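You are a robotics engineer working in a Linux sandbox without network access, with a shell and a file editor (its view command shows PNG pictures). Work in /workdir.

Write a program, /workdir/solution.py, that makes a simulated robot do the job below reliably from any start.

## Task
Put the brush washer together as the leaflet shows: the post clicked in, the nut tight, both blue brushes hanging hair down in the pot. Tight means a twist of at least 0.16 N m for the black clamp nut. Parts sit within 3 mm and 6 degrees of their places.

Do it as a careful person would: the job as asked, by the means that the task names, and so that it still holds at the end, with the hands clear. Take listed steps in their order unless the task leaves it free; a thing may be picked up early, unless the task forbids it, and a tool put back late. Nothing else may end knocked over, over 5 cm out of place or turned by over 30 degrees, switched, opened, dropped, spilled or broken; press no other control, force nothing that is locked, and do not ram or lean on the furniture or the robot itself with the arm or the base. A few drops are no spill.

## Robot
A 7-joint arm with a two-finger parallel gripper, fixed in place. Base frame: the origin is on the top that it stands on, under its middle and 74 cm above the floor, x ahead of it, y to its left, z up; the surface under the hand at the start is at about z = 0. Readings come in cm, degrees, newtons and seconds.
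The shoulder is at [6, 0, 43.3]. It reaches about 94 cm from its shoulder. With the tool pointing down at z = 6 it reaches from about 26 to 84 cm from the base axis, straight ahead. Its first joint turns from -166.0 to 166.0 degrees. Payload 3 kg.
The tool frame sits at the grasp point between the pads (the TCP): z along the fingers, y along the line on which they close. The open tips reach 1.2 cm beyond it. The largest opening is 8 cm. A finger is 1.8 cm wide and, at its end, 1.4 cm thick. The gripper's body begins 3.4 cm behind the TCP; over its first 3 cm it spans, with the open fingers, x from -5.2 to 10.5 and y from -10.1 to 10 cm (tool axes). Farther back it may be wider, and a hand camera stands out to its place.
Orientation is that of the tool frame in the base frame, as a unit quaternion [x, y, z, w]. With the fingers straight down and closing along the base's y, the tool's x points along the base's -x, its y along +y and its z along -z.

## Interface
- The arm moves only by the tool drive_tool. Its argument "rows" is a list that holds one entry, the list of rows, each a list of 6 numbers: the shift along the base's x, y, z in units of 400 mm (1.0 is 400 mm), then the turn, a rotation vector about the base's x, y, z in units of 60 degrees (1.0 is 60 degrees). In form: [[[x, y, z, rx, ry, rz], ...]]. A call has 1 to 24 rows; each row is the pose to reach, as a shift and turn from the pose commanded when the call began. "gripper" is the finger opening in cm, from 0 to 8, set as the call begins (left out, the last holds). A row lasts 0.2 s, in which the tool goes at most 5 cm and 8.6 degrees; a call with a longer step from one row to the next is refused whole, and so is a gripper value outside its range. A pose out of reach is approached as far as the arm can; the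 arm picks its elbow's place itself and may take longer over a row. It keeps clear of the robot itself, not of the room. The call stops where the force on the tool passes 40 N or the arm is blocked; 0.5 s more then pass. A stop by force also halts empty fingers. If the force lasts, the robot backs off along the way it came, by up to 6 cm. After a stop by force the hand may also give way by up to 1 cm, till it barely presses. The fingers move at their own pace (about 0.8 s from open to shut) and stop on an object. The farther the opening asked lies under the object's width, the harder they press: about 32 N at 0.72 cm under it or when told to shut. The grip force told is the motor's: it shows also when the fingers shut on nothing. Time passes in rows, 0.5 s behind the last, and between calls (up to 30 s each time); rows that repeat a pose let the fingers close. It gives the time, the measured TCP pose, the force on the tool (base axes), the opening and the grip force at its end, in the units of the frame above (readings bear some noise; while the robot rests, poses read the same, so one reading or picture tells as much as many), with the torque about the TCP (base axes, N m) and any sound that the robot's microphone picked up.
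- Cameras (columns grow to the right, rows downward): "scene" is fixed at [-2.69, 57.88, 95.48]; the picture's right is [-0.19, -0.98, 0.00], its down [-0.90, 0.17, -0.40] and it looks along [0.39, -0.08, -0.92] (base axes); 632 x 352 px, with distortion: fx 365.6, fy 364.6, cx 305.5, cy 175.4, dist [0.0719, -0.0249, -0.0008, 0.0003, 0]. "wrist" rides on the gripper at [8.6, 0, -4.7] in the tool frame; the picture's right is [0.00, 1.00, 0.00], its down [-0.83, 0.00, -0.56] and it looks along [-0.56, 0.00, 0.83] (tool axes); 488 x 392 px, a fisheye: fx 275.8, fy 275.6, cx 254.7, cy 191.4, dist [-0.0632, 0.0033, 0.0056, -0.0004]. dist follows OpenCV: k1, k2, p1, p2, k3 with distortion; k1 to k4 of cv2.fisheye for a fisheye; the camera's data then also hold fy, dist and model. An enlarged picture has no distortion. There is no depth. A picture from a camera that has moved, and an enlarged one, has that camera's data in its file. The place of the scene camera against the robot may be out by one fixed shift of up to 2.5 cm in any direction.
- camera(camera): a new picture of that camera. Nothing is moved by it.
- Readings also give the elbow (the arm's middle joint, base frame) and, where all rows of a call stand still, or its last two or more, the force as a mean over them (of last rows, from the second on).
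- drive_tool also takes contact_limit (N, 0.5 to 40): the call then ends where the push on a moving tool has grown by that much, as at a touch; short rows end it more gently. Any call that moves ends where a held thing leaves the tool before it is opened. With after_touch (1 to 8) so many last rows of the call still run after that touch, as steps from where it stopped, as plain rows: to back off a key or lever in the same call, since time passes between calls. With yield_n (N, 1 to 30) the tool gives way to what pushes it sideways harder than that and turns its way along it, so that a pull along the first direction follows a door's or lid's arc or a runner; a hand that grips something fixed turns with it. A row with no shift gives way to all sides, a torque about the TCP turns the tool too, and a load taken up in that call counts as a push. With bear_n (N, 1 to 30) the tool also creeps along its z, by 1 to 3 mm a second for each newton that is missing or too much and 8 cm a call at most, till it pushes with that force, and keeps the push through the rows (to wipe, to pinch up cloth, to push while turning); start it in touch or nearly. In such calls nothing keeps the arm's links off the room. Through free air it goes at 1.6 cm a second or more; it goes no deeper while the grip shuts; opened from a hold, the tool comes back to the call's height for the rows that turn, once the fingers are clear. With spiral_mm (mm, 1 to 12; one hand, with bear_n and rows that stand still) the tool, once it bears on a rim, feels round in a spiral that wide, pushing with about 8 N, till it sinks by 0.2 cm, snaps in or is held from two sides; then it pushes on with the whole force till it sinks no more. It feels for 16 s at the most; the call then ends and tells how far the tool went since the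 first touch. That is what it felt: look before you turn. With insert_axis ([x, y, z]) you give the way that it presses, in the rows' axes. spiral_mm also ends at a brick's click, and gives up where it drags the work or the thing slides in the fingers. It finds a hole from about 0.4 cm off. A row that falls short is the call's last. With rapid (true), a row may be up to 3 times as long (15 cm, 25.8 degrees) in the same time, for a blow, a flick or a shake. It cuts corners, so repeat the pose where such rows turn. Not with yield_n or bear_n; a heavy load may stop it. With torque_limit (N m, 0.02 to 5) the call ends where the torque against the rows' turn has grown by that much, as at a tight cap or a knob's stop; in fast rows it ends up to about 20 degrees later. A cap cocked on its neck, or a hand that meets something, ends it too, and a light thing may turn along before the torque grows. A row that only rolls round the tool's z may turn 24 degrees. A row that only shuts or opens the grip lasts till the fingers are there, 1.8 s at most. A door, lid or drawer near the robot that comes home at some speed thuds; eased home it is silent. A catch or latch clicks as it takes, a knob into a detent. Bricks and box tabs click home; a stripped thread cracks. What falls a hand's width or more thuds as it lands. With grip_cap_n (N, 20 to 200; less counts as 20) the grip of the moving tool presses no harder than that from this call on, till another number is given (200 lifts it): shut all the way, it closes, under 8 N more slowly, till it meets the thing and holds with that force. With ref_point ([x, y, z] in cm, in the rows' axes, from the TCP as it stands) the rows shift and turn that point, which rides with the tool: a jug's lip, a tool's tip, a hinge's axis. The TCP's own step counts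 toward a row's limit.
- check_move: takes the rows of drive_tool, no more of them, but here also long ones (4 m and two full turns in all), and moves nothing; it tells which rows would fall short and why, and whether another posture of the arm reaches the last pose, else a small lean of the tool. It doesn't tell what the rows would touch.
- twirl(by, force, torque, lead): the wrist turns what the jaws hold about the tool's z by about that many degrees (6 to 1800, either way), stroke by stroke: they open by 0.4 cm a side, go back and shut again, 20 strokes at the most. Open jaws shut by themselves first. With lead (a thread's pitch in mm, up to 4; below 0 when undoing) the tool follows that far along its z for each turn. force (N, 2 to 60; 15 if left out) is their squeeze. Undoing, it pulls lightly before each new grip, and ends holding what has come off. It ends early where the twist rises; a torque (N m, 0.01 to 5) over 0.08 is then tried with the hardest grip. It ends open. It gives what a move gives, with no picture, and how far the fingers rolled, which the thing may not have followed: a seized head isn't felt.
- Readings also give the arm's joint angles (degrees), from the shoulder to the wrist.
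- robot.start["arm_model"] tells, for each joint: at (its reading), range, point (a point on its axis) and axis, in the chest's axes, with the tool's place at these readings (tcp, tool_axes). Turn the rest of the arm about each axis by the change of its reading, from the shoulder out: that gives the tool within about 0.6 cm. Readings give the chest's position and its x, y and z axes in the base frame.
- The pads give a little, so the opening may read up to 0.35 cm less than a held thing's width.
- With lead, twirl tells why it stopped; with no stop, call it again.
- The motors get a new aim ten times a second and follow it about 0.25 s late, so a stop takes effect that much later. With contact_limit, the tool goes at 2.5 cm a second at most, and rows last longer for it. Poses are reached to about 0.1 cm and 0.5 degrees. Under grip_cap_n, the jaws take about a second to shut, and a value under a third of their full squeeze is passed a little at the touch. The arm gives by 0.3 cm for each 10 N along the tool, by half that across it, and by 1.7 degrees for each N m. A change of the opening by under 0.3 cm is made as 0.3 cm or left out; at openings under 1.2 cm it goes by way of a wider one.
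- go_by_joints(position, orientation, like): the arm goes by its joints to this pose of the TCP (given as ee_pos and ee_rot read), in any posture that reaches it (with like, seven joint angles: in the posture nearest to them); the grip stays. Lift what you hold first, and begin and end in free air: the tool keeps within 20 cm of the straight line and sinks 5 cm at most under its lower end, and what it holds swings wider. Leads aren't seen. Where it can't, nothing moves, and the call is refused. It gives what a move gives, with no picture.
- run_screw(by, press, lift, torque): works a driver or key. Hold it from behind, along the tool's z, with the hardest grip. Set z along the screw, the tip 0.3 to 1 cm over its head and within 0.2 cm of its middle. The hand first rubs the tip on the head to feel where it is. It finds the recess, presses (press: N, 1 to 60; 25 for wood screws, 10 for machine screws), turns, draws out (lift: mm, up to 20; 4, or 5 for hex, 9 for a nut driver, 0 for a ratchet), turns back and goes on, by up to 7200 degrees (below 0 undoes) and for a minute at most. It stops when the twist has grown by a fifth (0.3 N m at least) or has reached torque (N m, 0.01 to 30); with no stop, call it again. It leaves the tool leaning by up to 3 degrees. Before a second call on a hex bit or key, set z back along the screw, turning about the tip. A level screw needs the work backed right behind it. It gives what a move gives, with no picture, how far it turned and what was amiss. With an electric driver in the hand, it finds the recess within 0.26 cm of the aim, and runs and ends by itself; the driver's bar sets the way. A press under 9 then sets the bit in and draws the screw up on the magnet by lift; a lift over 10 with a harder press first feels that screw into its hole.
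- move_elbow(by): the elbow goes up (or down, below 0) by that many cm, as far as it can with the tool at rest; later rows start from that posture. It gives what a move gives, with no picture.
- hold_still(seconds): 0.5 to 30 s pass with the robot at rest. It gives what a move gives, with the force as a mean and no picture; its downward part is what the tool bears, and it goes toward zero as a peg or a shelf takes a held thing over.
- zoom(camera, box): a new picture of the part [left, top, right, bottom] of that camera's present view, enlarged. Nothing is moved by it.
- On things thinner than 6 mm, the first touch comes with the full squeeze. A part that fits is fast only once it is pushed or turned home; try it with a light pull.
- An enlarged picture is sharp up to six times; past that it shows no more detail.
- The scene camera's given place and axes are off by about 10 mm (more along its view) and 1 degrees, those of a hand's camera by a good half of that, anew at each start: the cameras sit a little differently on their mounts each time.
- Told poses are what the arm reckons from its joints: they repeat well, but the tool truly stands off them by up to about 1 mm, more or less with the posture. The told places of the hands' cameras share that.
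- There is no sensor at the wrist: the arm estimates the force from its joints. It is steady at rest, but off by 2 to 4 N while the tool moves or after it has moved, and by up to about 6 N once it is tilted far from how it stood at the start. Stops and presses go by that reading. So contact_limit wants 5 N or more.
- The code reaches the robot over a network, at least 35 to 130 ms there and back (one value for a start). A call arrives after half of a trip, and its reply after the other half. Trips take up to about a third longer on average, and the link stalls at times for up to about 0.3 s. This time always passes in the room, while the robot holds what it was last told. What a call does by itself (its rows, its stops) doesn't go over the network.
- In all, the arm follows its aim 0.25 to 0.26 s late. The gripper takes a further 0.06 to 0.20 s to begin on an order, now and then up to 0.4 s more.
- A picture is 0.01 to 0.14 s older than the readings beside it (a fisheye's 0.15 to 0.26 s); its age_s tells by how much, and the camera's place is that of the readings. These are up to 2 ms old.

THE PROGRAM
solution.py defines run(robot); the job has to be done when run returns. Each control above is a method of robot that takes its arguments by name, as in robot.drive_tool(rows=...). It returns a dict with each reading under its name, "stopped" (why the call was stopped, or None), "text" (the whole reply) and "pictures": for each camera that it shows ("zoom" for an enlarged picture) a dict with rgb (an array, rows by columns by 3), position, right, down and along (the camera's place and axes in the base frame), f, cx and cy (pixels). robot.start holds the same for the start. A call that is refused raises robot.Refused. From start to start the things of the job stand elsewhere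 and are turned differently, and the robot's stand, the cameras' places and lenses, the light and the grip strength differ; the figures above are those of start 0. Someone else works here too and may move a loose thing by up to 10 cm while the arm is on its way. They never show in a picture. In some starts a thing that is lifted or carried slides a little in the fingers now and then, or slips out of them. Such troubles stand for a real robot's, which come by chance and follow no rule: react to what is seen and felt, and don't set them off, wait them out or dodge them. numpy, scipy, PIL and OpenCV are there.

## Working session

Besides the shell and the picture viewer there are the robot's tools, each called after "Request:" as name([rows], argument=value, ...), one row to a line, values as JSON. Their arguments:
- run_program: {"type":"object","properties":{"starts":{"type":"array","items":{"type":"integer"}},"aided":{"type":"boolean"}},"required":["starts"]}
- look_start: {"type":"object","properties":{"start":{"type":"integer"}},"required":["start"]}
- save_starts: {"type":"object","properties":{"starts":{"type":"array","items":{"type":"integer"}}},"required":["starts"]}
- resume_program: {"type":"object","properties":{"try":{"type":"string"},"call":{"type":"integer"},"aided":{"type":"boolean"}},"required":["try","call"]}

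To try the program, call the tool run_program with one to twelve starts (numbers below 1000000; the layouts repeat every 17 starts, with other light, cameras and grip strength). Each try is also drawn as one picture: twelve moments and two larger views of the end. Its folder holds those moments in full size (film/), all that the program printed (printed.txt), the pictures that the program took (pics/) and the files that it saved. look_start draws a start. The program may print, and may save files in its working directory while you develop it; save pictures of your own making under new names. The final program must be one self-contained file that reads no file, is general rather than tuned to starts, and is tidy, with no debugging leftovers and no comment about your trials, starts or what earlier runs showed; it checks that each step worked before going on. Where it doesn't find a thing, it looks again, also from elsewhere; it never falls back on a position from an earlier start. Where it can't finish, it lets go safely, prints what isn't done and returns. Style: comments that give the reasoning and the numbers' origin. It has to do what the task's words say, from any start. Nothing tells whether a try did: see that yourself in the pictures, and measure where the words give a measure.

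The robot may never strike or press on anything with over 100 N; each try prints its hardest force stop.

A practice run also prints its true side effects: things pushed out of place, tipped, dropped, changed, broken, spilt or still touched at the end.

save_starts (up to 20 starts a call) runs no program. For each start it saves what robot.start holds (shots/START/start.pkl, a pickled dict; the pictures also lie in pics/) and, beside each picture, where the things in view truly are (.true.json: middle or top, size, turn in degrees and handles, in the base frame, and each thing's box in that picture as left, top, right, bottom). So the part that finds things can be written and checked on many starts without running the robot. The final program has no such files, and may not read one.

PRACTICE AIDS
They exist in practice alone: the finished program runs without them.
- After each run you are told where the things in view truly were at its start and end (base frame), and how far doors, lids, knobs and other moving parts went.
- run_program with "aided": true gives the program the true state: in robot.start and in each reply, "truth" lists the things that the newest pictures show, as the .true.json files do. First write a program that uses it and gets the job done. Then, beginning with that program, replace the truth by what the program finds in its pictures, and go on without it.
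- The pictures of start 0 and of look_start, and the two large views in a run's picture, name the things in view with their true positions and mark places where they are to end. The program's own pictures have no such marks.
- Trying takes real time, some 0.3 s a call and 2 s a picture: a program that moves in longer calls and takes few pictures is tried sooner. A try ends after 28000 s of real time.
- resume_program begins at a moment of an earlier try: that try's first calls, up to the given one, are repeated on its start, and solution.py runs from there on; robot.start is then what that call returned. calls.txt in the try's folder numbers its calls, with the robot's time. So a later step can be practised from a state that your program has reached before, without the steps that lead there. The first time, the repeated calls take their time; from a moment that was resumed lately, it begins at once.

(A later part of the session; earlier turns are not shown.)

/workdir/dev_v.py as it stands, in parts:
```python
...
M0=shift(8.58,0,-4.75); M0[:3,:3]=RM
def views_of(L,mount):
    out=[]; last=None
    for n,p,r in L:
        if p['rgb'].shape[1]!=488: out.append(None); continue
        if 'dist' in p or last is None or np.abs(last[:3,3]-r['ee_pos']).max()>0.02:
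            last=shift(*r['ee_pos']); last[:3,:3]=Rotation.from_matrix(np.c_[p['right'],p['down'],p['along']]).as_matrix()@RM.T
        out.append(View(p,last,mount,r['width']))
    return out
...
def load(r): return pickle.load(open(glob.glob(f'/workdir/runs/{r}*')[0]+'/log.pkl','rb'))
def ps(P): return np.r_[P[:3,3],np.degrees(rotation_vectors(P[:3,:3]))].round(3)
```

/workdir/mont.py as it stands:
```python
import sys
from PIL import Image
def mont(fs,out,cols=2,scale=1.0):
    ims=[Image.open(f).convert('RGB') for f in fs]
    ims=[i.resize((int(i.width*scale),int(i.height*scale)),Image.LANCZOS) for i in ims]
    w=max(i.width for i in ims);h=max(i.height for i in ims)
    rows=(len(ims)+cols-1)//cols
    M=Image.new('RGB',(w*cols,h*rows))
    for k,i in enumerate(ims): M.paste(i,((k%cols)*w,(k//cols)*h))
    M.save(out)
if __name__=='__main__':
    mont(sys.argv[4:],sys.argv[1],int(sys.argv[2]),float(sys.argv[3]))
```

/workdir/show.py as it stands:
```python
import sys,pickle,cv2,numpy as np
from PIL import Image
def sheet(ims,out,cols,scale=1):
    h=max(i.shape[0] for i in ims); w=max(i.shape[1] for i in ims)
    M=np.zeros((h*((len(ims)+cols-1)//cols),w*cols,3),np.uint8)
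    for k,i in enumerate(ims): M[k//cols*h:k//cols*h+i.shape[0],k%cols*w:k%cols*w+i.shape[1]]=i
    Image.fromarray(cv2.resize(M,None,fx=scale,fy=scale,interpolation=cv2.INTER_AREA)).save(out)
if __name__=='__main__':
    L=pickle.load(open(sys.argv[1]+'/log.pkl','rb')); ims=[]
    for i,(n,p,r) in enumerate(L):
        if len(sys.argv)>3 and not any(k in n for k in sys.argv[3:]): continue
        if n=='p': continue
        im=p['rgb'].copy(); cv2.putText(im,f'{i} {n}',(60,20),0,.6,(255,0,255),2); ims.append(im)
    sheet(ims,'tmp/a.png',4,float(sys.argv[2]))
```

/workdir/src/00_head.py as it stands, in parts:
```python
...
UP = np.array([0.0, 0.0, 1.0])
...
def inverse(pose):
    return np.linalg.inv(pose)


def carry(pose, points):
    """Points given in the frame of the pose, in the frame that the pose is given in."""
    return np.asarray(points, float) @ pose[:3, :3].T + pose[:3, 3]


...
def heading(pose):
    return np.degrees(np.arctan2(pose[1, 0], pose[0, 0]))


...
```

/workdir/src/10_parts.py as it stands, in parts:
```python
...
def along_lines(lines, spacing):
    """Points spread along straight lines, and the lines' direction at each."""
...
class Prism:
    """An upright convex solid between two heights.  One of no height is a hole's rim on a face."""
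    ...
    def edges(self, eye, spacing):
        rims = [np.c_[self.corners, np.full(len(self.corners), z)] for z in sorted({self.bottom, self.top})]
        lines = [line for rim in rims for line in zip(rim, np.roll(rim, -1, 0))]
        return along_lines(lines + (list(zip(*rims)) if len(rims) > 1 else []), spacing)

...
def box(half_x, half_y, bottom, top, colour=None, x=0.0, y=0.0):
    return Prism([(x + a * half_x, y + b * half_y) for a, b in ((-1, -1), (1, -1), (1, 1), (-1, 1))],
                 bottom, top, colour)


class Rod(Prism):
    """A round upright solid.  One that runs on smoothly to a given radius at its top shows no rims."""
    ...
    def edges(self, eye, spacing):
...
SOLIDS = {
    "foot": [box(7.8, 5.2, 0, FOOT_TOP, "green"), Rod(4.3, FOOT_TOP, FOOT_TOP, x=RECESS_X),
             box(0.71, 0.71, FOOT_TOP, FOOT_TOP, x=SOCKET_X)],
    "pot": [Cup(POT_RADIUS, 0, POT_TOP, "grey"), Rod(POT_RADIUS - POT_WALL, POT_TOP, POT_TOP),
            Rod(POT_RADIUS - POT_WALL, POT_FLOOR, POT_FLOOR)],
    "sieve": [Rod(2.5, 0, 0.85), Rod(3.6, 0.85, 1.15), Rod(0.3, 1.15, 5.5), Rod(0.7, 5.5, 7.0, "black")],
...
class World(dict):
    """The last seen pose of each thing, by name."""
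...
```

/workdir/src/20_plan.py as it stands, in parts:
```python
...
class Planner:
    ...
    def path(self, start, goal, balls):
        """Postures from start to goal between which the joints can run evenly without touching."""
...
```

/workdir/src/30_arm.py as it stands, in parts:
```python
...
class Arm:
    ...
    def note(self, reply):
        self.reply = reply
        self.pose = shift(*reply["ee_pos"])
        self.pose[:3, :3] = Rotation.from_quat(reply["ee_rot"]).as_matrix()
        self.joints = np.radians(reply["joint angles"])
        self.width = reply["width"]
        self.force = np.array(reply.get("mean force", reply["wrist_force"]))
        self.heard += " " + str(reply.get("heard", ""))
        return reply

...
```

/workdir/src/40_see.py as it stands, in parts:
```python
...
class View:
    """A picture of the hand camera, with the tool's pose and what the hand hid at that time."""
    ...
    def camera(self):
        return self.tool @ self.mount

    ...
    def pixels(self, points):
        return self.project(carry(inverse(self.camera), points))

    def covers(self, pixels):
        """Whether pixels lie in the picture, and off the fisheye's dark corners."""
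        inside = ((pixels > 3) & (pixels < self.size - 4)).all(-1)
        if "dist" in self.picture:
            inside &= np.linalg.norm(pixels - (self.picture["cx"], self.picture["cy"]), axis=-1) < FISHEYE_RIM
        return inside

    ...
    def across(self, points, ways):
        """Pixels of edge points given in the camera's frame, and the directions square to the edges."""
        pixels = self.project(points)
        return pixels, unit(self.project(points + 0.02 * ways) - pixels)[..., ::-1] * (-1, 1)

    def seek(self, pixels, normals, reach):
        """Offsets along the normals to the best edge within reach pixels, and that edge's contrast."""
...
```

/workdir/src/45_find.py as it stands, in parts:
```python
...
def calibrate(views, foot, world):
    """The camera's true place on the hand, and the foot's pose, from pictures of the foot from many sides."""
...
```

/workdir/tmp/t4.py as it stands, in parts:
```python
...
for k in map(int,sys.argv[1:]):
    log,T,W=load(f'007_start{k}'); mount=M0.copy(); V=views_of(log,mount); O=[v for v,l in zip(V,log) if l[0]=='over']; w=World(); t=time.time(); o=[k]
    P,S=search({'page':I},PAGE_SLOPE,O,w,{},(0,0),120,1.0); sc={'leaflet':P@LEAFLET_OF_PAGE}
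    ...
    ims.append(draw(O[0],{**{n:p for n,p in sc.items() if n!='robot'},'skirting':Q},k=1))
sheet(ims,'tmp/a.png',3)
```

Request:
run_program(starts=[9,10,11,29,13,14,15,16], aided=true)

```text
start 9: the program ran to its end; ended at 44 s after 34 calls; force stops 0; side effects: none; picture: runs/008_start9/film.png
truly, at the start (base frame, cm): brush washer foot middle [49.2, 23.9, 0.9], turned -7.0 degrees; steel rinsing pot middle [64.1, 4.7, 3.0], turned -165.0 degrees; rinsing sieve middle [81.9, 7.0, 3.5], turned -5.0 degrees; red brush hanger middle [18.8, 24.4, 0.5], turned -32.0 degrees; blue wash brush middle [66.5, 36.1, 1.6], turned 69.0 degrees; blue wash brush middle [68.2, 40.5, 1.6], turned 69.0 degrees; square washer post middle [32.9, 19.4, 7.3], turned -21.0 degrees; black clamp nut middle [34.5, 11.1, 0.7], turned -174.0 degrees; leaflet middle [22.4, 46.8, 13.3], turned -1.0 degrees; small peg block middle [32.9, 19.4, 1.0], turned -21.0 degrees; double brush rest middle [67.9, 38.1, 0.8], turned -21.0 degrees
truly, at the end (base frame, cm): brush washer foot middle [49.2, 23.9, 0.9], turned -7.0 degrees; steel rinsing pot middle [64.1, 4.7, 3.0], turned -165.0 degrees; rinsing sieve middle [81.9, 7.0, 3.5], turned -5.0 degrees; red brush hanger middle [18.8, 24.4, 0.5], turned -32.0 degrees; blue wash brush middle [66.5, 36.1, 1.6], turned 69.0 degrees; blue wash brush middle [68.2, 40.5, 1.6], turned 69.0 degrees; square washer post middle [32.9, 19.4, 7.3], turned -21.0 degrees; black clamp nut middle [34.5, 11.1, 0.7], turned -174.0 degrees; small peg block middle [32.9, 19.4, 1.0], turned -21.0 degrees; leaflet middle [22.4, 46.8, 13.3], turned -1.0 degrees; double brush rest middle [67.9, 38.1, 0.8], turned -21.0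 degrees
['block', 'brush 1', 'brush 2', 'foot', 'hanger', 'leaflet', 'nut', 'post', 'pot', 'rest', 'robot', 'sieve', 'wall'] 9

start 10: the program ran to its end; ended at 43 s after 31 calls; force stops 0; side effects: none; picture: runs/008_start10/film.png
truly, at the start (base frame, cm): brush washer foot middle [20.4, 47.3, 0.9], turned 162.0 degrees; steel rinsing pot middle [7.1, 31.8, 3.0], turned -73.0 degrees; rinsing sieve middle [41.7, 32.3, 3.5], turned -136.0 degrees; red brush hanger middle [5.2, 76.0, 0.5], turned -63.0 degrees; blue wash brush middle [24.4, 27.8, 1.6], turned -24.0 degrees; blue wash brush middle [28.8, 25.9, 1.6], turned -24.0 degrees; square washer post middle [3.0, 62.4, 7.3], turned -117.0 degrees; black clamp nut middle [16.2, 61.1, 0.7], turned -178.0 degrees; double brush rest middle [26.3, 26.3, 0.8], turned -114.0 degrees
truly, at the end (base frame, cm): brush washer foot middle [20.4, 47.3, 0.9], turned 162.0 degrees; steel rinsing pot middle [7.1, 31.8, 3.0], turned -73.0 degrees; rinsing sieve middle [41.7, 32.3, 3.5], turned -136.0 degrees; red brush hanger middle [5.2, 76.0, 0.5], turned -63.0 degrees; blue wash brush middle [24.4, 27.8, 1.6], turned -24.0 degrees; blue wash brush middle [28.8, 25.9, 1.6], turned -24.0 degrees; square washer post middle [3.0, 62.4, 7.3], turned -117.0 degrees; black clamp nut middle [16.2, 61.1, 0.7], turned -178.0 degrees; double brush rest middle [26.3, 26.3, 0.8], turned -114.0 degrees; small peg block middle [3.0, 62.4, 1.0], turned -117.0 degrees
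['block', 'brush 1', 'brush 2', 'foot', 'hanger', 'leaflet', 'nut', 'post', 'pot', 'rest', 'robot', 'sieve', 'wall'] 8

start 11: the program ran to its end; ended at 51 s after 36 calls; force stops 0; side effects: none; picture: runs/008_start11/film.png
truly, at the start (base frame, cm): brush washer foot middle [52.1, 17.9, 0.9], turned 82.0 degrees; steel rinsing pot middle [29.7, 9.4, 3.0], turned 115.0 degrees; rinsing sieve middle [45.3, 2.1, 3.5], turned -107.0 degrees; red brush hanger middle [77.0, 28.0, 0.5], turned -151.0 degrees; blue wash brush middle [48.9, -9.2, 1.6], turned -21.0 degrees; blue wash brush middle [53.4, -10.9, 1.6], turned -21.0 degrees; square washer post middle [59.0, 34.1, 7.3], turned -162.0 degrees; black clamp nut middle [72.8, 39.0, 0.7], turned 46.0 degrees; double brush rest middle [50.9, -10.6, 0.8], turned -111.0 degrees
truly, at the end (base frame, cm): brush washer foot middle [52.1, 17.9, 0.9], turned 82.0 degrees; steel rinsing pot middle [29.7, 9.4, 3.0], turned 115.0 degrees; rinsing sieve middle [45.3, 2.1, 3.5], turned -107.0 degrees; red brush hanger middle [77.0, 28.0, 0.5], turned -151.0 degrees; blue wash brush middle [48.9, -9.2, 1.6], turned -21.0 degrees; blue wash brush middle [53.4, -10.9, 1.6], turned -21.0 degrees; square washer post middle [59.0, 34.1, 7.3], turned -162.0 degrees; black clamp nut middle [72.8, 39.0, 0.7], turned 46.0 degrees; small peg block middle [59.0, 34.1, 1.0], turned -162.0 degrees; double brush rest middle [50.9, -10.6, 0.8], turned -111.0 degrees; leaflet middle [85.9, 9.2, 13.3], turned -138.0 degrees
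['block', 'brush 1', 'brush 2', 'foot', 'hanger', 'leaflet', 'nut', 'post', 'pot', 'rest', 'robot', 'sieve', 'wall'] 9

start 29: the program ran to its end; ended at 47 s after 35 calls; force stops 0; side effects: none; picture: runs/008_start29/film.png
truly, at the start (base frame, cm): brush washer foot middle [52.6, 17.7, 0.9], turned -96.0 degrees; steel rinsing pot middle [54.5, 35.8, 3.0], turned -170.0 degrees; rinsing sieve middle [79.7, 0.4, 3.5], turned -68.0 degrees; red brush hanger middle [28.7, -0.5, 0.5], turned -8.0 degrees; blue wash brush middle [81.6, 15.8, 1.6], turned 74.0 degrees; blue wash brush middle [83.0, 20.5, 1.6], turned 74.0 degrees; square washer post middle [42.0, 1.1, 7.3], turned -13.0 degrees; black clamp nut middle [31.6, 11.5, 0.7], turned 126.0 degrees; leaflet middle [25.2, 41.0, 13.3], turned -11.0 degrees; small peg block middle [42.0, 1.1, 1.0], turned -13.0 degrees
truly, at the end (base frame, cm): brush washer foot middle [52.6, 17.7, 0.9], turned -96.0 degrees; steel rinsing pot middle [54.5, 35.8, 3.0], turned -170.0 degrees; rinsing sieve middle [79.7, 0.4, 3.5], turned -68.0 degrees; red brush hanger middle [28.7, -0.5, 0.5], turned -8.0 degrees; blue wash brush middle [81.6, 15.8, 1.6], turned 74.0 degrees; blue wash brush middle [83.0, 20.5, 1.6], turned 74.0 degrees; square washer post middle [42.0, 1.1, 7.3], turned -13.0 degrees; black clamp nut middle [31.6, 11.5, 0.7], turned 126.0 degrees; small peg block middle [42.0, 1.1, 1.0], turned -13.0 degrees; leaflet middle [25.2, 41.0, 13.3], turned -11.0 degrees; double brush rest middle [82.9, 18.0, 0.8], turned -16.0 degrees
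['block', 'brush 1', 'brush 2', 'foot', 'hanger', 'leaflet', 'nut', 'post', 'pot', 'rest', 'robot', 'sieve', 'wall'] 9

start 13: the program ran to its end; ended at 2 s after 1 calls; force stops 0; side effects: none; picture: runs/008_start13/film.png
truly, at the start (base frame, cm): brush washer foot middle [13.8, 49.8, 0.9], turned 94.0 degrees; steel rinsing pot middle [15.9, 31.7, 3.0], turned -89.0 degrees; rinsing sieve middle [-0.5, 39.9, 3.5], turned 155.0 degrees; red brush hanger middle [1.5, 74.7, 0.5], turned -85.0 degrees; blue wash brush middle [34.6, 36.2, 1.6], turned 36.0 degrees; blue wash brush middle [38.5, 39.1, 1.6], turned 36.0 degrees; square washer post middle [6.4, 64.3, 7.3], turned -84.0 degrees; black clamp nut middle [25.4, 67.2, 0.7], turned -55.0 degrees; small peg block middle [6.4, 64.3, 1.0], turned -84.0 degrees
truly, at the end (base frame, cm): brush washer foot middle [13.8, 49.8, 0.9], turned 94.0 degrees; steel rinsing pot middle [15.9, 31.7, 3.0], turned -89.0 degrees; rinsing sieve middle [-0.5, 39.9, 3.5], turned 155.0 degrees; red brush hanger middle [1.5, 74.7, 0.5], turned -85.0 degrees; blue wash brush middle [34.6, 36.2, 1.6], turned 36.0 degrees; blue wash brush middle [38.5, 39.1, 1.6], turned 36.0 degrees; square washer post middle [6.4, 64.3, 7.3], turned -84.0 degrees; black clamp nut middle [25.4, 67.2, 0.7], turned -55.0 degrees
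Traceback (most recent call last):
  File "solution.py", line 1041, in run
    try: sv.begin()
         ~~~~~~~~^^
  File "solution.py", line 936, in begin
    views += self.overlook(ahead + offset)
             ~~~~~~~~~~~~~^^^^^^^^^^^^^^^^
  File "solution.py", line 923, in overlook
    return [] if self.arm.go([[station]]) is None else [self.eye.look()]
                 ~~~~~~~~~~~^^^^^^^^^^^^^
  File "solution.py", line 531, in go
    self.travel(moves[costs.argmin()][0], postures[costs.argmin()])
    ~~~~~~~~~~~^^^^^^^^^^^^^^^^^^^^^^^^^^^^^^^^^^^^^^^^^^^^^^^^^^^^
  File "solution.py", line 508, in travel
    route = self.planner.path(self.joints, posture, np.r_[HAND_BALLS, finger_balls(self.width), self.load])
  File "solution.py", line 447, in path
    raise Setback("no clear way for the arm")
<run_path>.Setback: no clear way for the arm
['robot', 'unknown'] 0

start 14: the program ran to its end; ended at 50 s after 38 calls; force stops 0; side effects: none; picture: runs/008_start14/film.png
truly, at the start (base frame, cm): brush washer foot middle [46.8, -25.2, 0.9], turned -159.0 degrees; steel rinsing pot middle [28.2, -10.7, 3.0], turned -41.0 degrees; rinsing sieve middle [24.8, -24.6, 3.5], turned 159.0 degrees; red brush hanger middle [74.6, -21.8, 0.5], turned -155.0 degrees; blue wash brush middle [20.4, -34.6, 1.6], turned -75.0 degrees; blue wash brush middle [21.7, -39.2, 1.6], turned -75.0 degrees; square washer post middle [50.0, -9.2, 7.3], turned 161.0 degrees; black clamp nut middle [61.1, -35.7, 0.7], turned -71.0 degrees; small peg block middle [50.0, -9.2, 1.0], turned 161.0 degrees
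truly, at the end (base frame, cm): brush washer foot middle [46.8, -25.2, 0.9], turned -159.0 degrees; steel rinsing pot middle [28.2, -10.7, 3.0], turned -41.0 degrees; rinsing sieve middle [24.8, -24.6, 3.5], turned 159.0 degrees; red brush hanger middle [74.6, -21.8, 0.5], turned -155.0 degrees; blue wash brush middle [20.4, -34.6, 1.6], turned -75.0 degrees; blue wash brush middle [21.7, -39.2, 1.6], turned -75.0 degrees; square washer post middle [50.0, -9.2, 7.3], turned 161.0 degrees; black clamp nut middle [61.1, -35.7, 0.7], turned -71.0 degrees; small peg block middle [50.0, -9.2, 1.0], turned 161.0 degrees; double brush rest middle [20.5, -37.0, 0.8], turned -165.0 degrees; leaflet middle [68.2, -52.2, 13.3], turned -170.0 degrees
['block', 'brush 1', 'brush 2', 'foot', 'hanger', 'leaflet', 'nut', 'post', 'pot', 'rest', 'robot', 'sieve', 'wall'] 9

start 15: the program ran to its end; ended at 50 s after 37 calls; force stops 0; side effects: none; picture: runs/008_start15/film.png
truly, at the start (base frame, cm): brush washer foot middle [48.8, 16.3, 0.9], turned 100.0 degrees; steel rinsing pot middle [51.5, -2.2, 3.0], turned 23.0 degrees; rinsing sieve middle [78.3, 6.2, 3.5], turned -18.0 degrees; red brush hanger middle [19.8, 8.4, 0.5], turned -1.0 degrees; blue wash brush middle [73.9, 22.9, 1.6], turned 90.0 degrees; blue wash brush middle [73.9, 27.7, 1.6], turned 90.0 degrees; square washer post middle [35.9, 12.6, 7.3], turned 17.0 degrees; black clamp nut middle [61.3, 26.3, 0.7], turned -79.0 degrees; small peg block middle [35.9, 12.6, 1.0], turned 17.0 degrees
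truly, at the end (base frame, cm): brush washer foot middle [48.8, 16.3, 0.9], turned 100.0 degrees; steel rinsing pot middle [51.5, -2.2, 3.0], turned 23.0 degrees; rinsing sieve middle [78.3, 6.2, 3.5], turned -18.0 degrees; red brush hanger middle [19.8, 8.4, 0.5], turned -1.0 degrees; blue wash brush middle [73.9, 22.9, 1.6], turned 90.0 degrees; blue wash brush middle [73.9, 27.7, 1.6], turned 90.0 degrees; square washer post middle [35.9, 12.6, 7.3], turned 17.0 degrees; black clamp nut middle [61.3, 26.3, 0.7], turned -79.0 degrees; small peg block middle [35.9, 12.6, 1.0], turned 17.0 degrees; double brush rest middle [74.5, 25.3, 0.8], turned 0.0 degrees; leaflet middle [14.9, 34.7, 13.3], turned 13.0 degrees
['block', 'brush 1', 'brush 2', 'foot', 'hanger', 'leaflet', 'nut', 'post', 'pot', 'rest', 'robot', 'sieve', 'wall'] 9

start 16: the program ran to its end; ended at 50 s after 36 calls; force stops 0; side effects: none; picture: runs/008_start16/film.png
truly, at the start (base frame, cm): brush washer foot middle [55.5, 22.2, 0.9], turned 97.0 degrees; steel rinsing pot middle [54.1, 41.5, 3.0], turned 26.0 degrees; rinsing sieve middle [87.6, 23.1, 3.5], turned 155.0 degrees; red brush hanger middle [30.4, 37.8, 0.5], turned -37.0 degrees; blue wash brush middle [70.9, 35.1, 1.6], turned 90.0 degrees; blue wash brush middle [70.9, 39.9, 1.6], turned 90.0 degrees; square washer post middle [39.3, 19.9, 7.3], turned -35.0 degrees; black clamp nut middle [30.1, 13.9, 0.7], turned -50.0 degrees
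truly, at the end (base frame, cm): brush washer foot middle [55.5, 22.2, 0.9], turned 97.0 degrees; steel rinsing pot middle [54.1, 41.5, 3.0], turned 26.0 degrees; rinsing sieve middle [87.6, 23.1, 3.5], turned 155.0 degrees; red brush hanger middle [30.4, 37.8, 0.5], turned -37.0 degrees; blue wash brush middle [70.9, 35.1, 1.6], turned 90.0 degrees; blue wash brush middle [70.9, 39.9, 1.6], turned 90.0 degrees; square washer post middle [39.3, 19.9, 7.3], turned -35.0 degrees; black clamp nut middle [30.1, 13.9, 0.7], turned -50.0 degrees; small peg block middle [39.3, 19.9, 1.0], turned -35.0 degrees; double brush rest middle [71.5, 37.5, 0.8], turned 0.0 degrees
['block', 'brush 1', 'brush 2', 'foot', 'hanger', 'leaflet', 'nut', 'post', 'pot', 'rest', 'robot', 'sieve', 'wall'] 9
```

```bash
cd /workdir && cat >> dev_v.py <<'E'
class Run:
    def __init__(s,r):
        d=load(r); s.__dict__.update(d); s.V=[View(p,t,s.mount,w,h) for p,t,w,h in s.views]
        s.w=World(); s.w.update(s.world); s.w.table=s.table
E
cat > tmp/t5.py <<'E'
import sys; sys.path.insert(0,'.')
from dev_v import *
ims=[]
for r,ids in (('008_start15',(0,1,2,7)),('008_start10',(0,1,2,6))):
    R=Run(r); print(ps(inverse(R.told)@R.mount),R.table,{n:ps(p)[:2].round(1).tolist() for n,p in R.world.items()})
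    for i in ids[:3]: 
        v=R.V[i]; im=cv2.resize(v.picture['rgb'],None,fx=1.4,fy=1.4)
        for so in SOLIDS['robot']:
            P=Prism.edges(so,UP,.5)[0]; u=v.pixels(P); 
            for q in u[v.covers(u)]: cv2.circle(im,tuple((q*1.4).astype(int).tolist()),1,(255,0,255),-1)
        ims.append(im)
sheet(ims,'tmp/a.png',3)
s=pickle.load(open('shots/13/start.pkl','rb')); print(s['ee_pos'],s['joint angles'])
E
python3 tmp/t5.py
```

```text
[ 0.344 -0.436 -0.199  0.445 -0.285 -0.498] 0.04798775658568949 {'robot': [0.0, 0.0], 'foot': [48.7, 16.3], 'leaflet': [17.0, 25.9], 'wall': [8.1, 63.5], 'hanger': [15.6, 8.5], 'block': [35.8, 12.6], 'post': [35.8, 12.6], 'brush 1': [74.3, 22.9], 'brush 2': [74.2, 27.7], 'pot': [51.4, -2.3], 'nut': [61.3, 26.3], 'sieve': [78.3, 6.1], 'rest': [74.8, 25.3]}
[-0.285  0.086 -0.112 -0.278 -0.111  0.593] -0.05798079776230153 {'robot': [0.0, 0.0], 'foot': [20.4, 47.3], 'leaflet': [33.2, 82.1], 'wall': [63.3, 77.1], 'hanger': [3.4, 79.6], 'block': [3.0, 62.3], 'post': [3.0, 62.3], 'brush 1': [24.4, 27.5], 'brush 2': [28.8, 25.7], 'pot': [7.2, 31.7], 'nut': [16.3, 61.0], 'sieve': [41.9, 32.3], 'rest': [26.4, 26.1]}
[-3.47, 40.95, 31.45] [51.8, -17.9, 52.8, 149.9, 21.0, 43.0, 87.7]
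```

View /workdir/tmp/a.png

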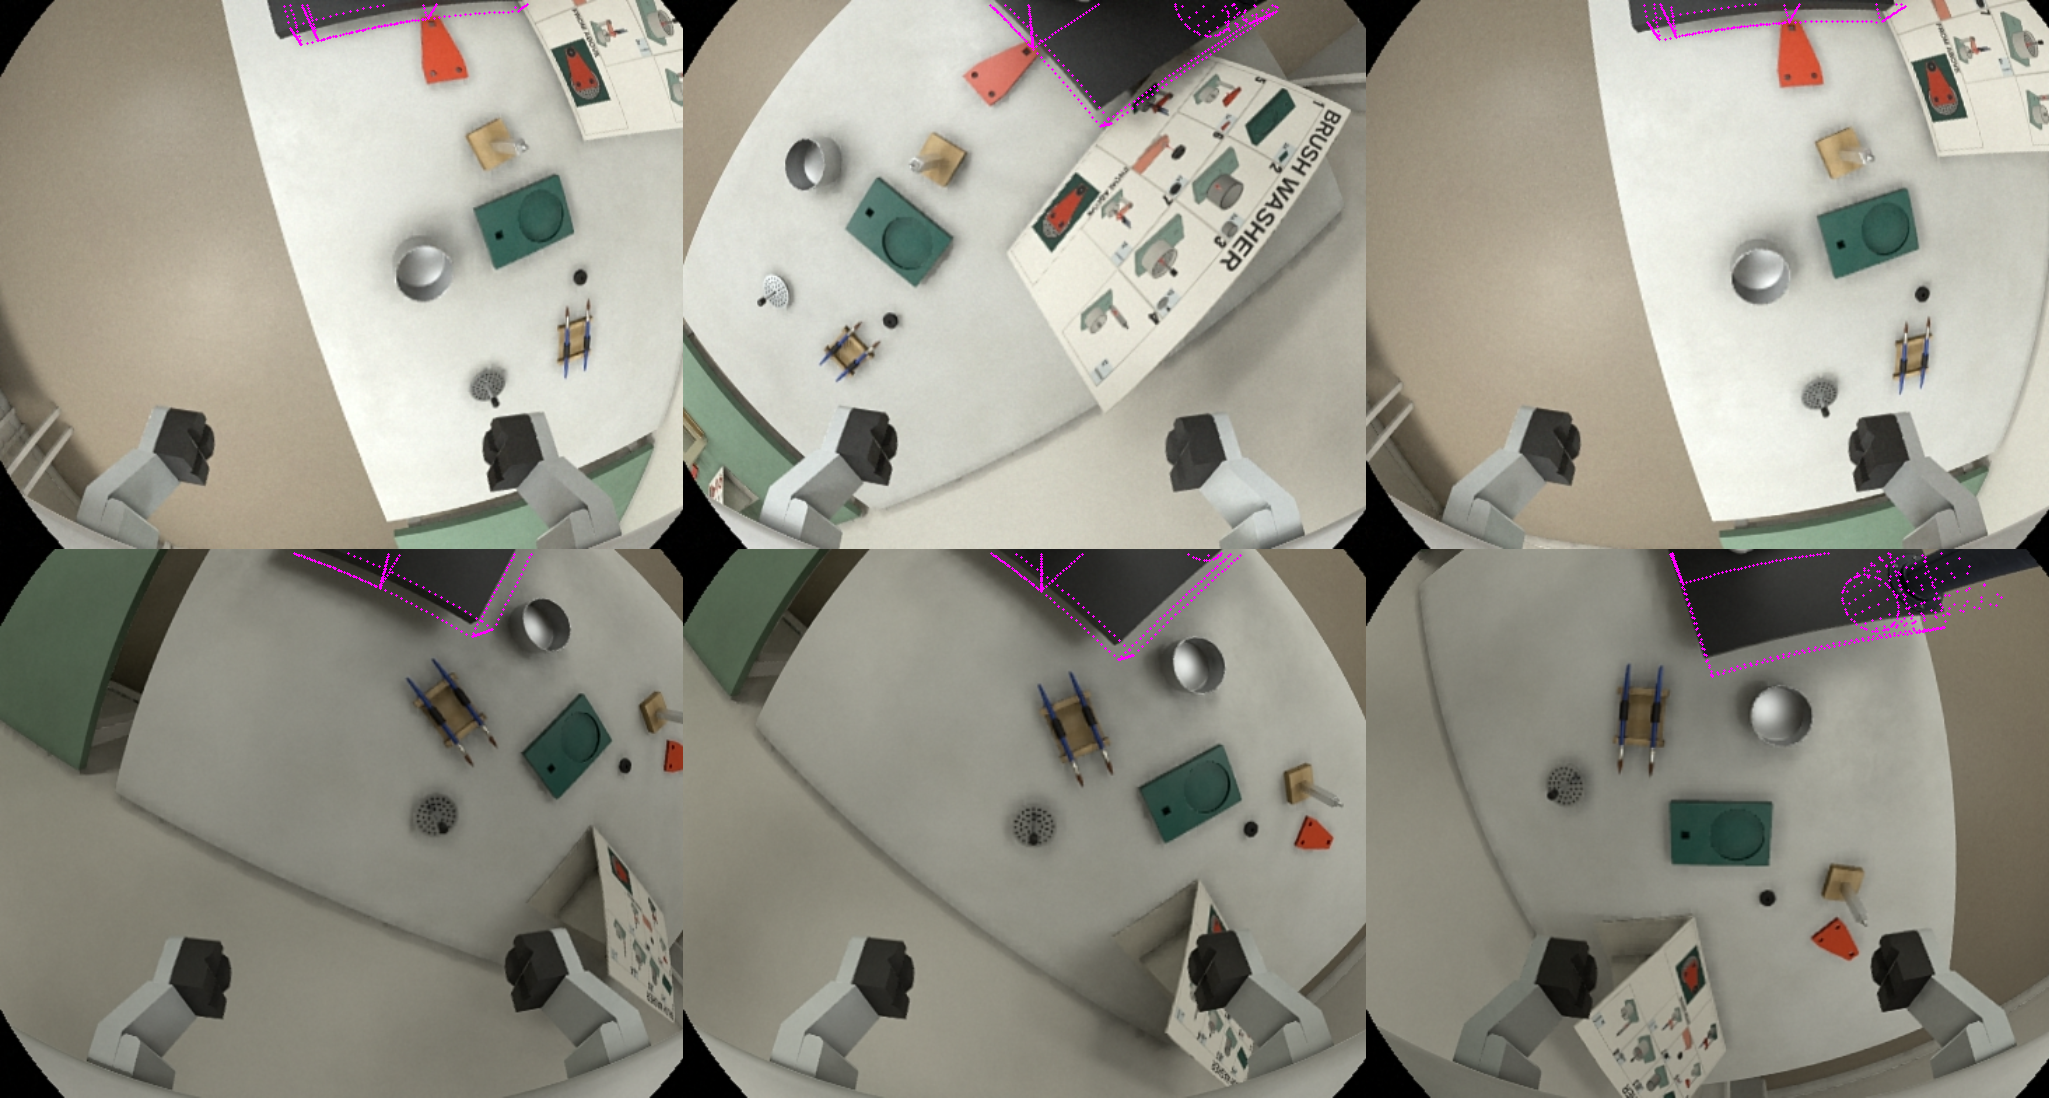

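```bash
cd /workdir && cat > tmp/t6.py <<'E'
import sys; sys.path.insert(0,'.')
from dev_v import *
V=[]
for k in (9,10,11,29,14,15,16):
    R=Run(f'008_start{k}'); V+=[v for v in R.V if v.tool[2,3]>45]
for k in (0,2,3,4):
    log,T,W=load(f'007_start{k}'); mount=M0.copy(); U=views_of(log,mount); mount[:]=calibrate(U,W['foot'],World())[0]; V+=[v for v in U if v.tool[2,3]>45]
def lines(x):
    x1,y0,y1,z=x[:4]
    return along_lines([[(x1,y0,z),(x1,y1,z)],[(x1,y1,z),(-8,y1,z)],[(x1,y0,z),(5,y0,z)]],1e-3)
x=np.array([14,-13,22.5,8.])
for reach in (10,6,4,3,2):
    obs=[]
    for v in V:
        p,w=lines(x); C=inverse(v.camera); px,n=v.across(carry(C,p),w@C[:3,:3].T); ok=v.covers(px)
        o,c=v.seek(px,n,reach); obs.append((v,px+n*o[:,None],n,ok&(c>.04)))
    r=least_squares(lambda y:np.concatenate([((v.pixels(lines(y)[0])-q)*n).sum(1)[g] for v,q,n,g in obs]),x,loss='cauchy'); x=r.x; print(x,np.median(abs(r.fun)),len(r.fun))
ims=[]
SOLIDS['robot']=[box(17,(x[2]-x[1])/2,x[3]-1.5,x[3],x=x[0]-17,y=(x[2]+x[1])/2),Rod(2.5,x[3],60,x=-13.5,y=18)]
az=np.array([heading(v.tool)%360-180 for v in V]); print(az.round())
for i in np.argsort(az)[[0,2,-6,-3,-2,-1]]:
    v=V[i]; im=cv2.resize(v.picture['rgb'],None,fx=1.4,fy=1.4); im=(255*(im/255)**.6).astype('u1')
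    for so in SOLIDS['robot']:
        P=so.edges(v.camera[:3,3],.5)[0]; u=v.pixels(P)
        for q in u[v.covers(u)]: cv2.circle(im,tuple((q*1.4).astype(int).tolist()),1,(255,0,255),-1)
    ims.append(im[:300])
sheet(ims,'tmp/a.png',3)
E
python3 tmp/t6.py; python3 mont.py tmp/b.png 2 1.3 shots/13/pics/*scene.png shots/10/pics/*scene.png shots/14/pics/*scene.png shots/15/pics/*scene.png
```

```text
[ 14.92  -13.237  21.666   8.105] 0.5384067484842866 1672
[ 14.91  -13.201  21.66    7.939] 0.4913120527275773 1852
[ 14.905 -13.195  21.659   7.923] 0.48238392782551326 1861
[ 14.895 -13.194  21.657   7.89 ] 0.4804238666655788 1852
[ 14.873 -13.193  21.649   7.814] 0.4529605131272204 1801
[ 52.  60.  -0.  30.  27.  43.  74. -29.  51.  -9.  21.  29.  51.  -9.  21. -14.  -2. -62. -32. -15.  50. -10.  20. -24.  54.  -6.  24.  34.  69.  39.  74.   0.  70.  35.  52.  87.]
```

View /workdir/tmp/a.png

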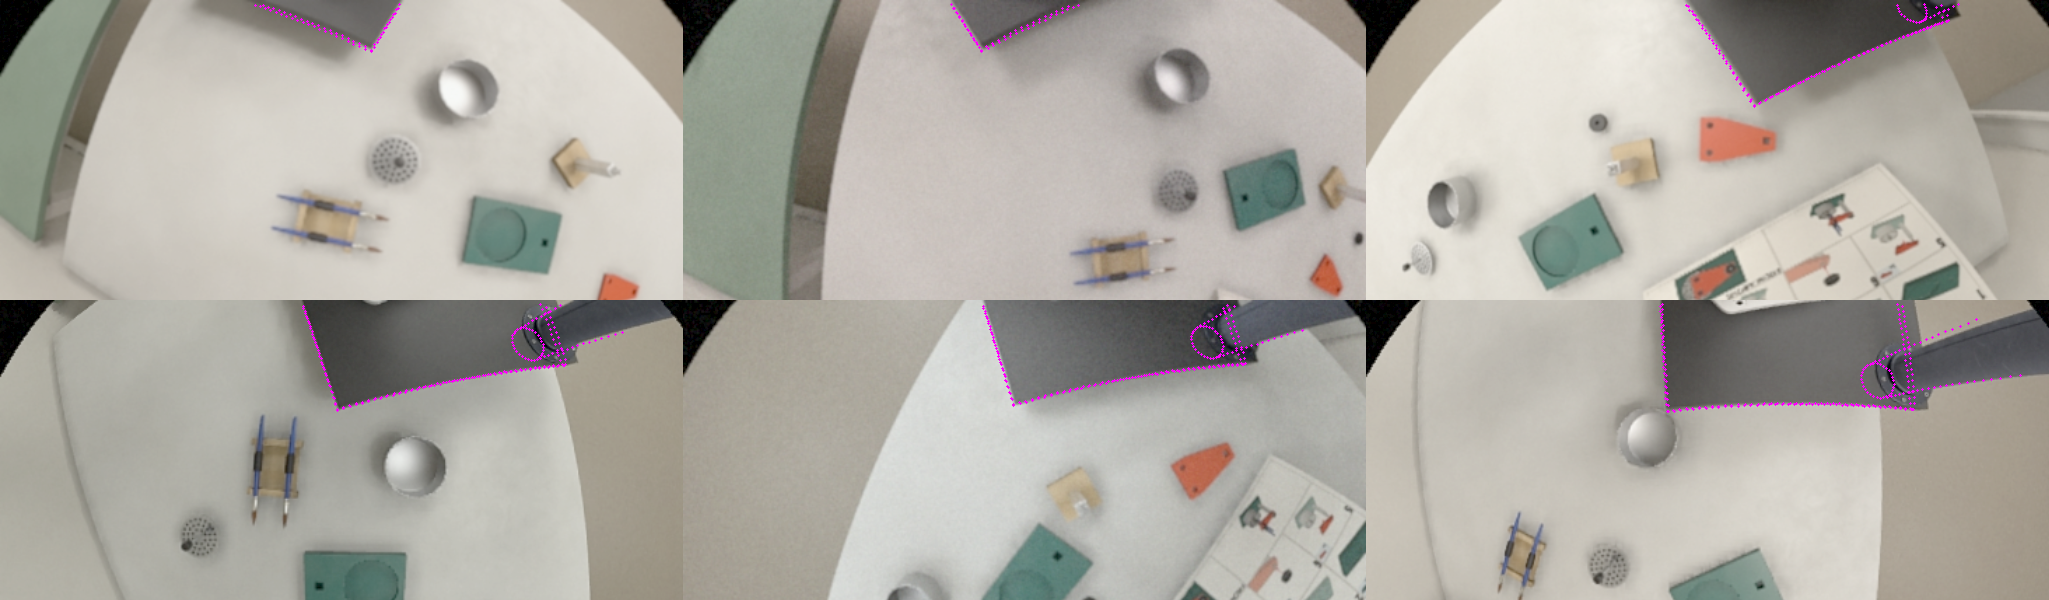

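View /workdir/runs/008_start13/film.png

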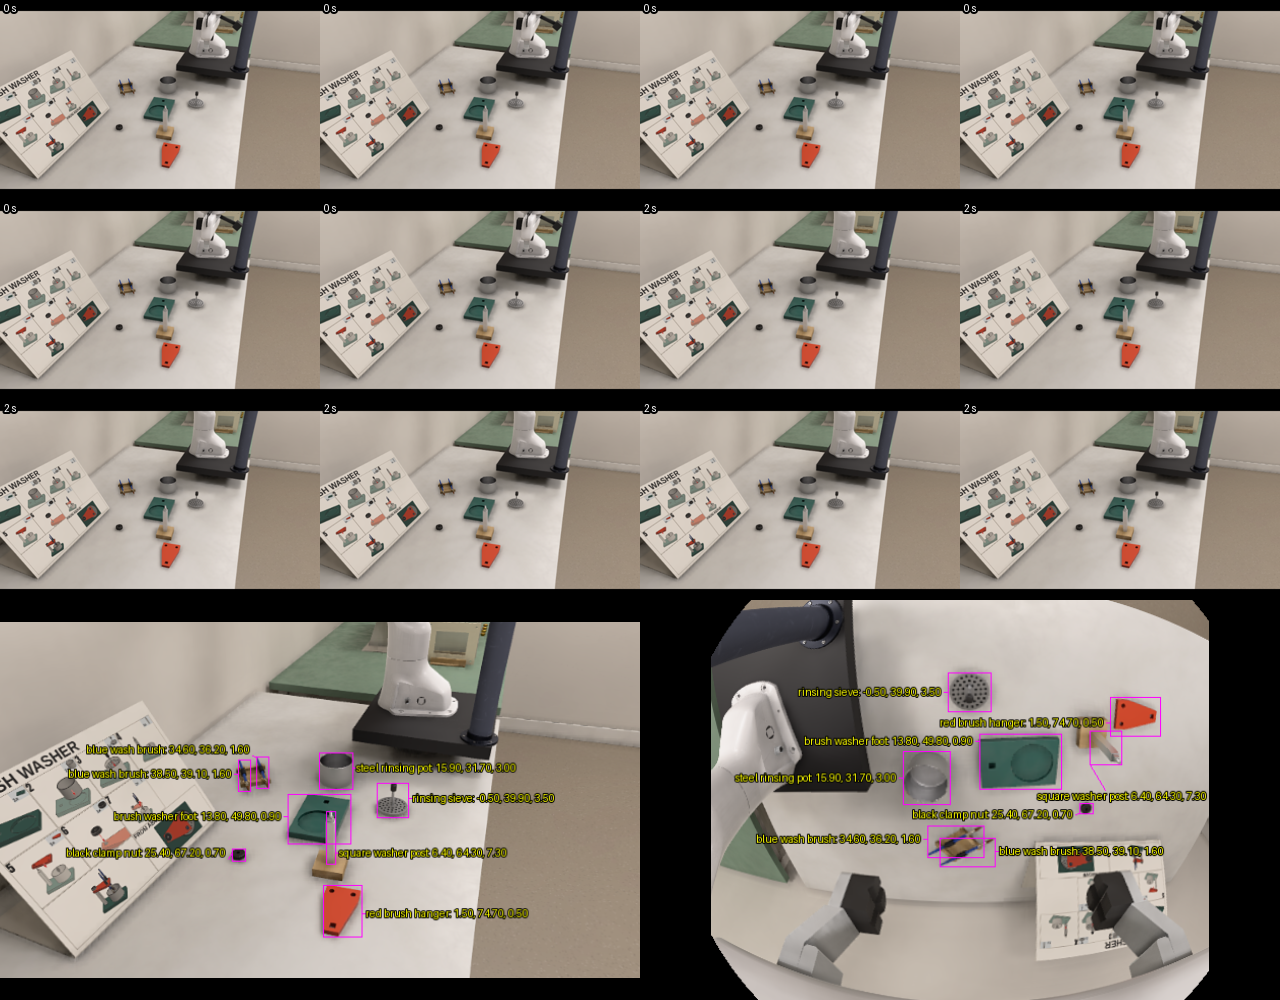

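```bash
cd /workdir && cat > tmp/t7.py <<'E'
import sys; sys.path.insert(0,'.')
from dev_v import *
V=[]
for k in (9,10,11,29,14,15,16):
    R=Run(f'008_start{k}'); V+=[v for v in R.V]
for k in (0,2,3,4):
    log,T,W=load(f'007_start{k}'); mount=M0.copy(); U=views_of(log,mount); mount[:]=calibrate(U,W['foot'],World())[0]; V+=U
def lines(x,v):
    return Rod(x[2],14,50,x=x[0],y=x[1],to=x[2]).edges(v.camera[:3,3],1e-3)
x=np.array([-17.5,18,3.])
for reach in (14,10,6,4,3):
    obs=[]
    for v in V:
        p,w=lines(x,v); C=inverse(v.camera); px,n=v.across(carry(C,p),w@C[:3,:3].T); ok=v.covers(px)
        if ok.sum()<3: continue
        o,c=v.seek(px,n,reach); obs.append((v,px+n*o[:,None],n,ok&(c>.03)))
    r=least_squares(lambda y:np.concatenate([((v.pixels(lines(y,v)[0])-q)*n).sum(1)[g] for v,q,n,g in obs]),x,loss='cauchy'); x=r.x; print(x,np.median(abs(r.fun)),len(r.fun),len(obs))
E
python3 tmp/t7.py
```

```text
[-16.213  17.12    2.504] 0.3653410779321979 187 9
[-16.138  17.18    2.508] 0.4159487304785187 171 9
[-16.136  17.18    2.509] 0.44118652016273274 171 9
[-16.144  17.175   2.511] 0.43760229521600497 171 9
[-16.038  17.214   2.499] 0.41306815204536435 166 9
```

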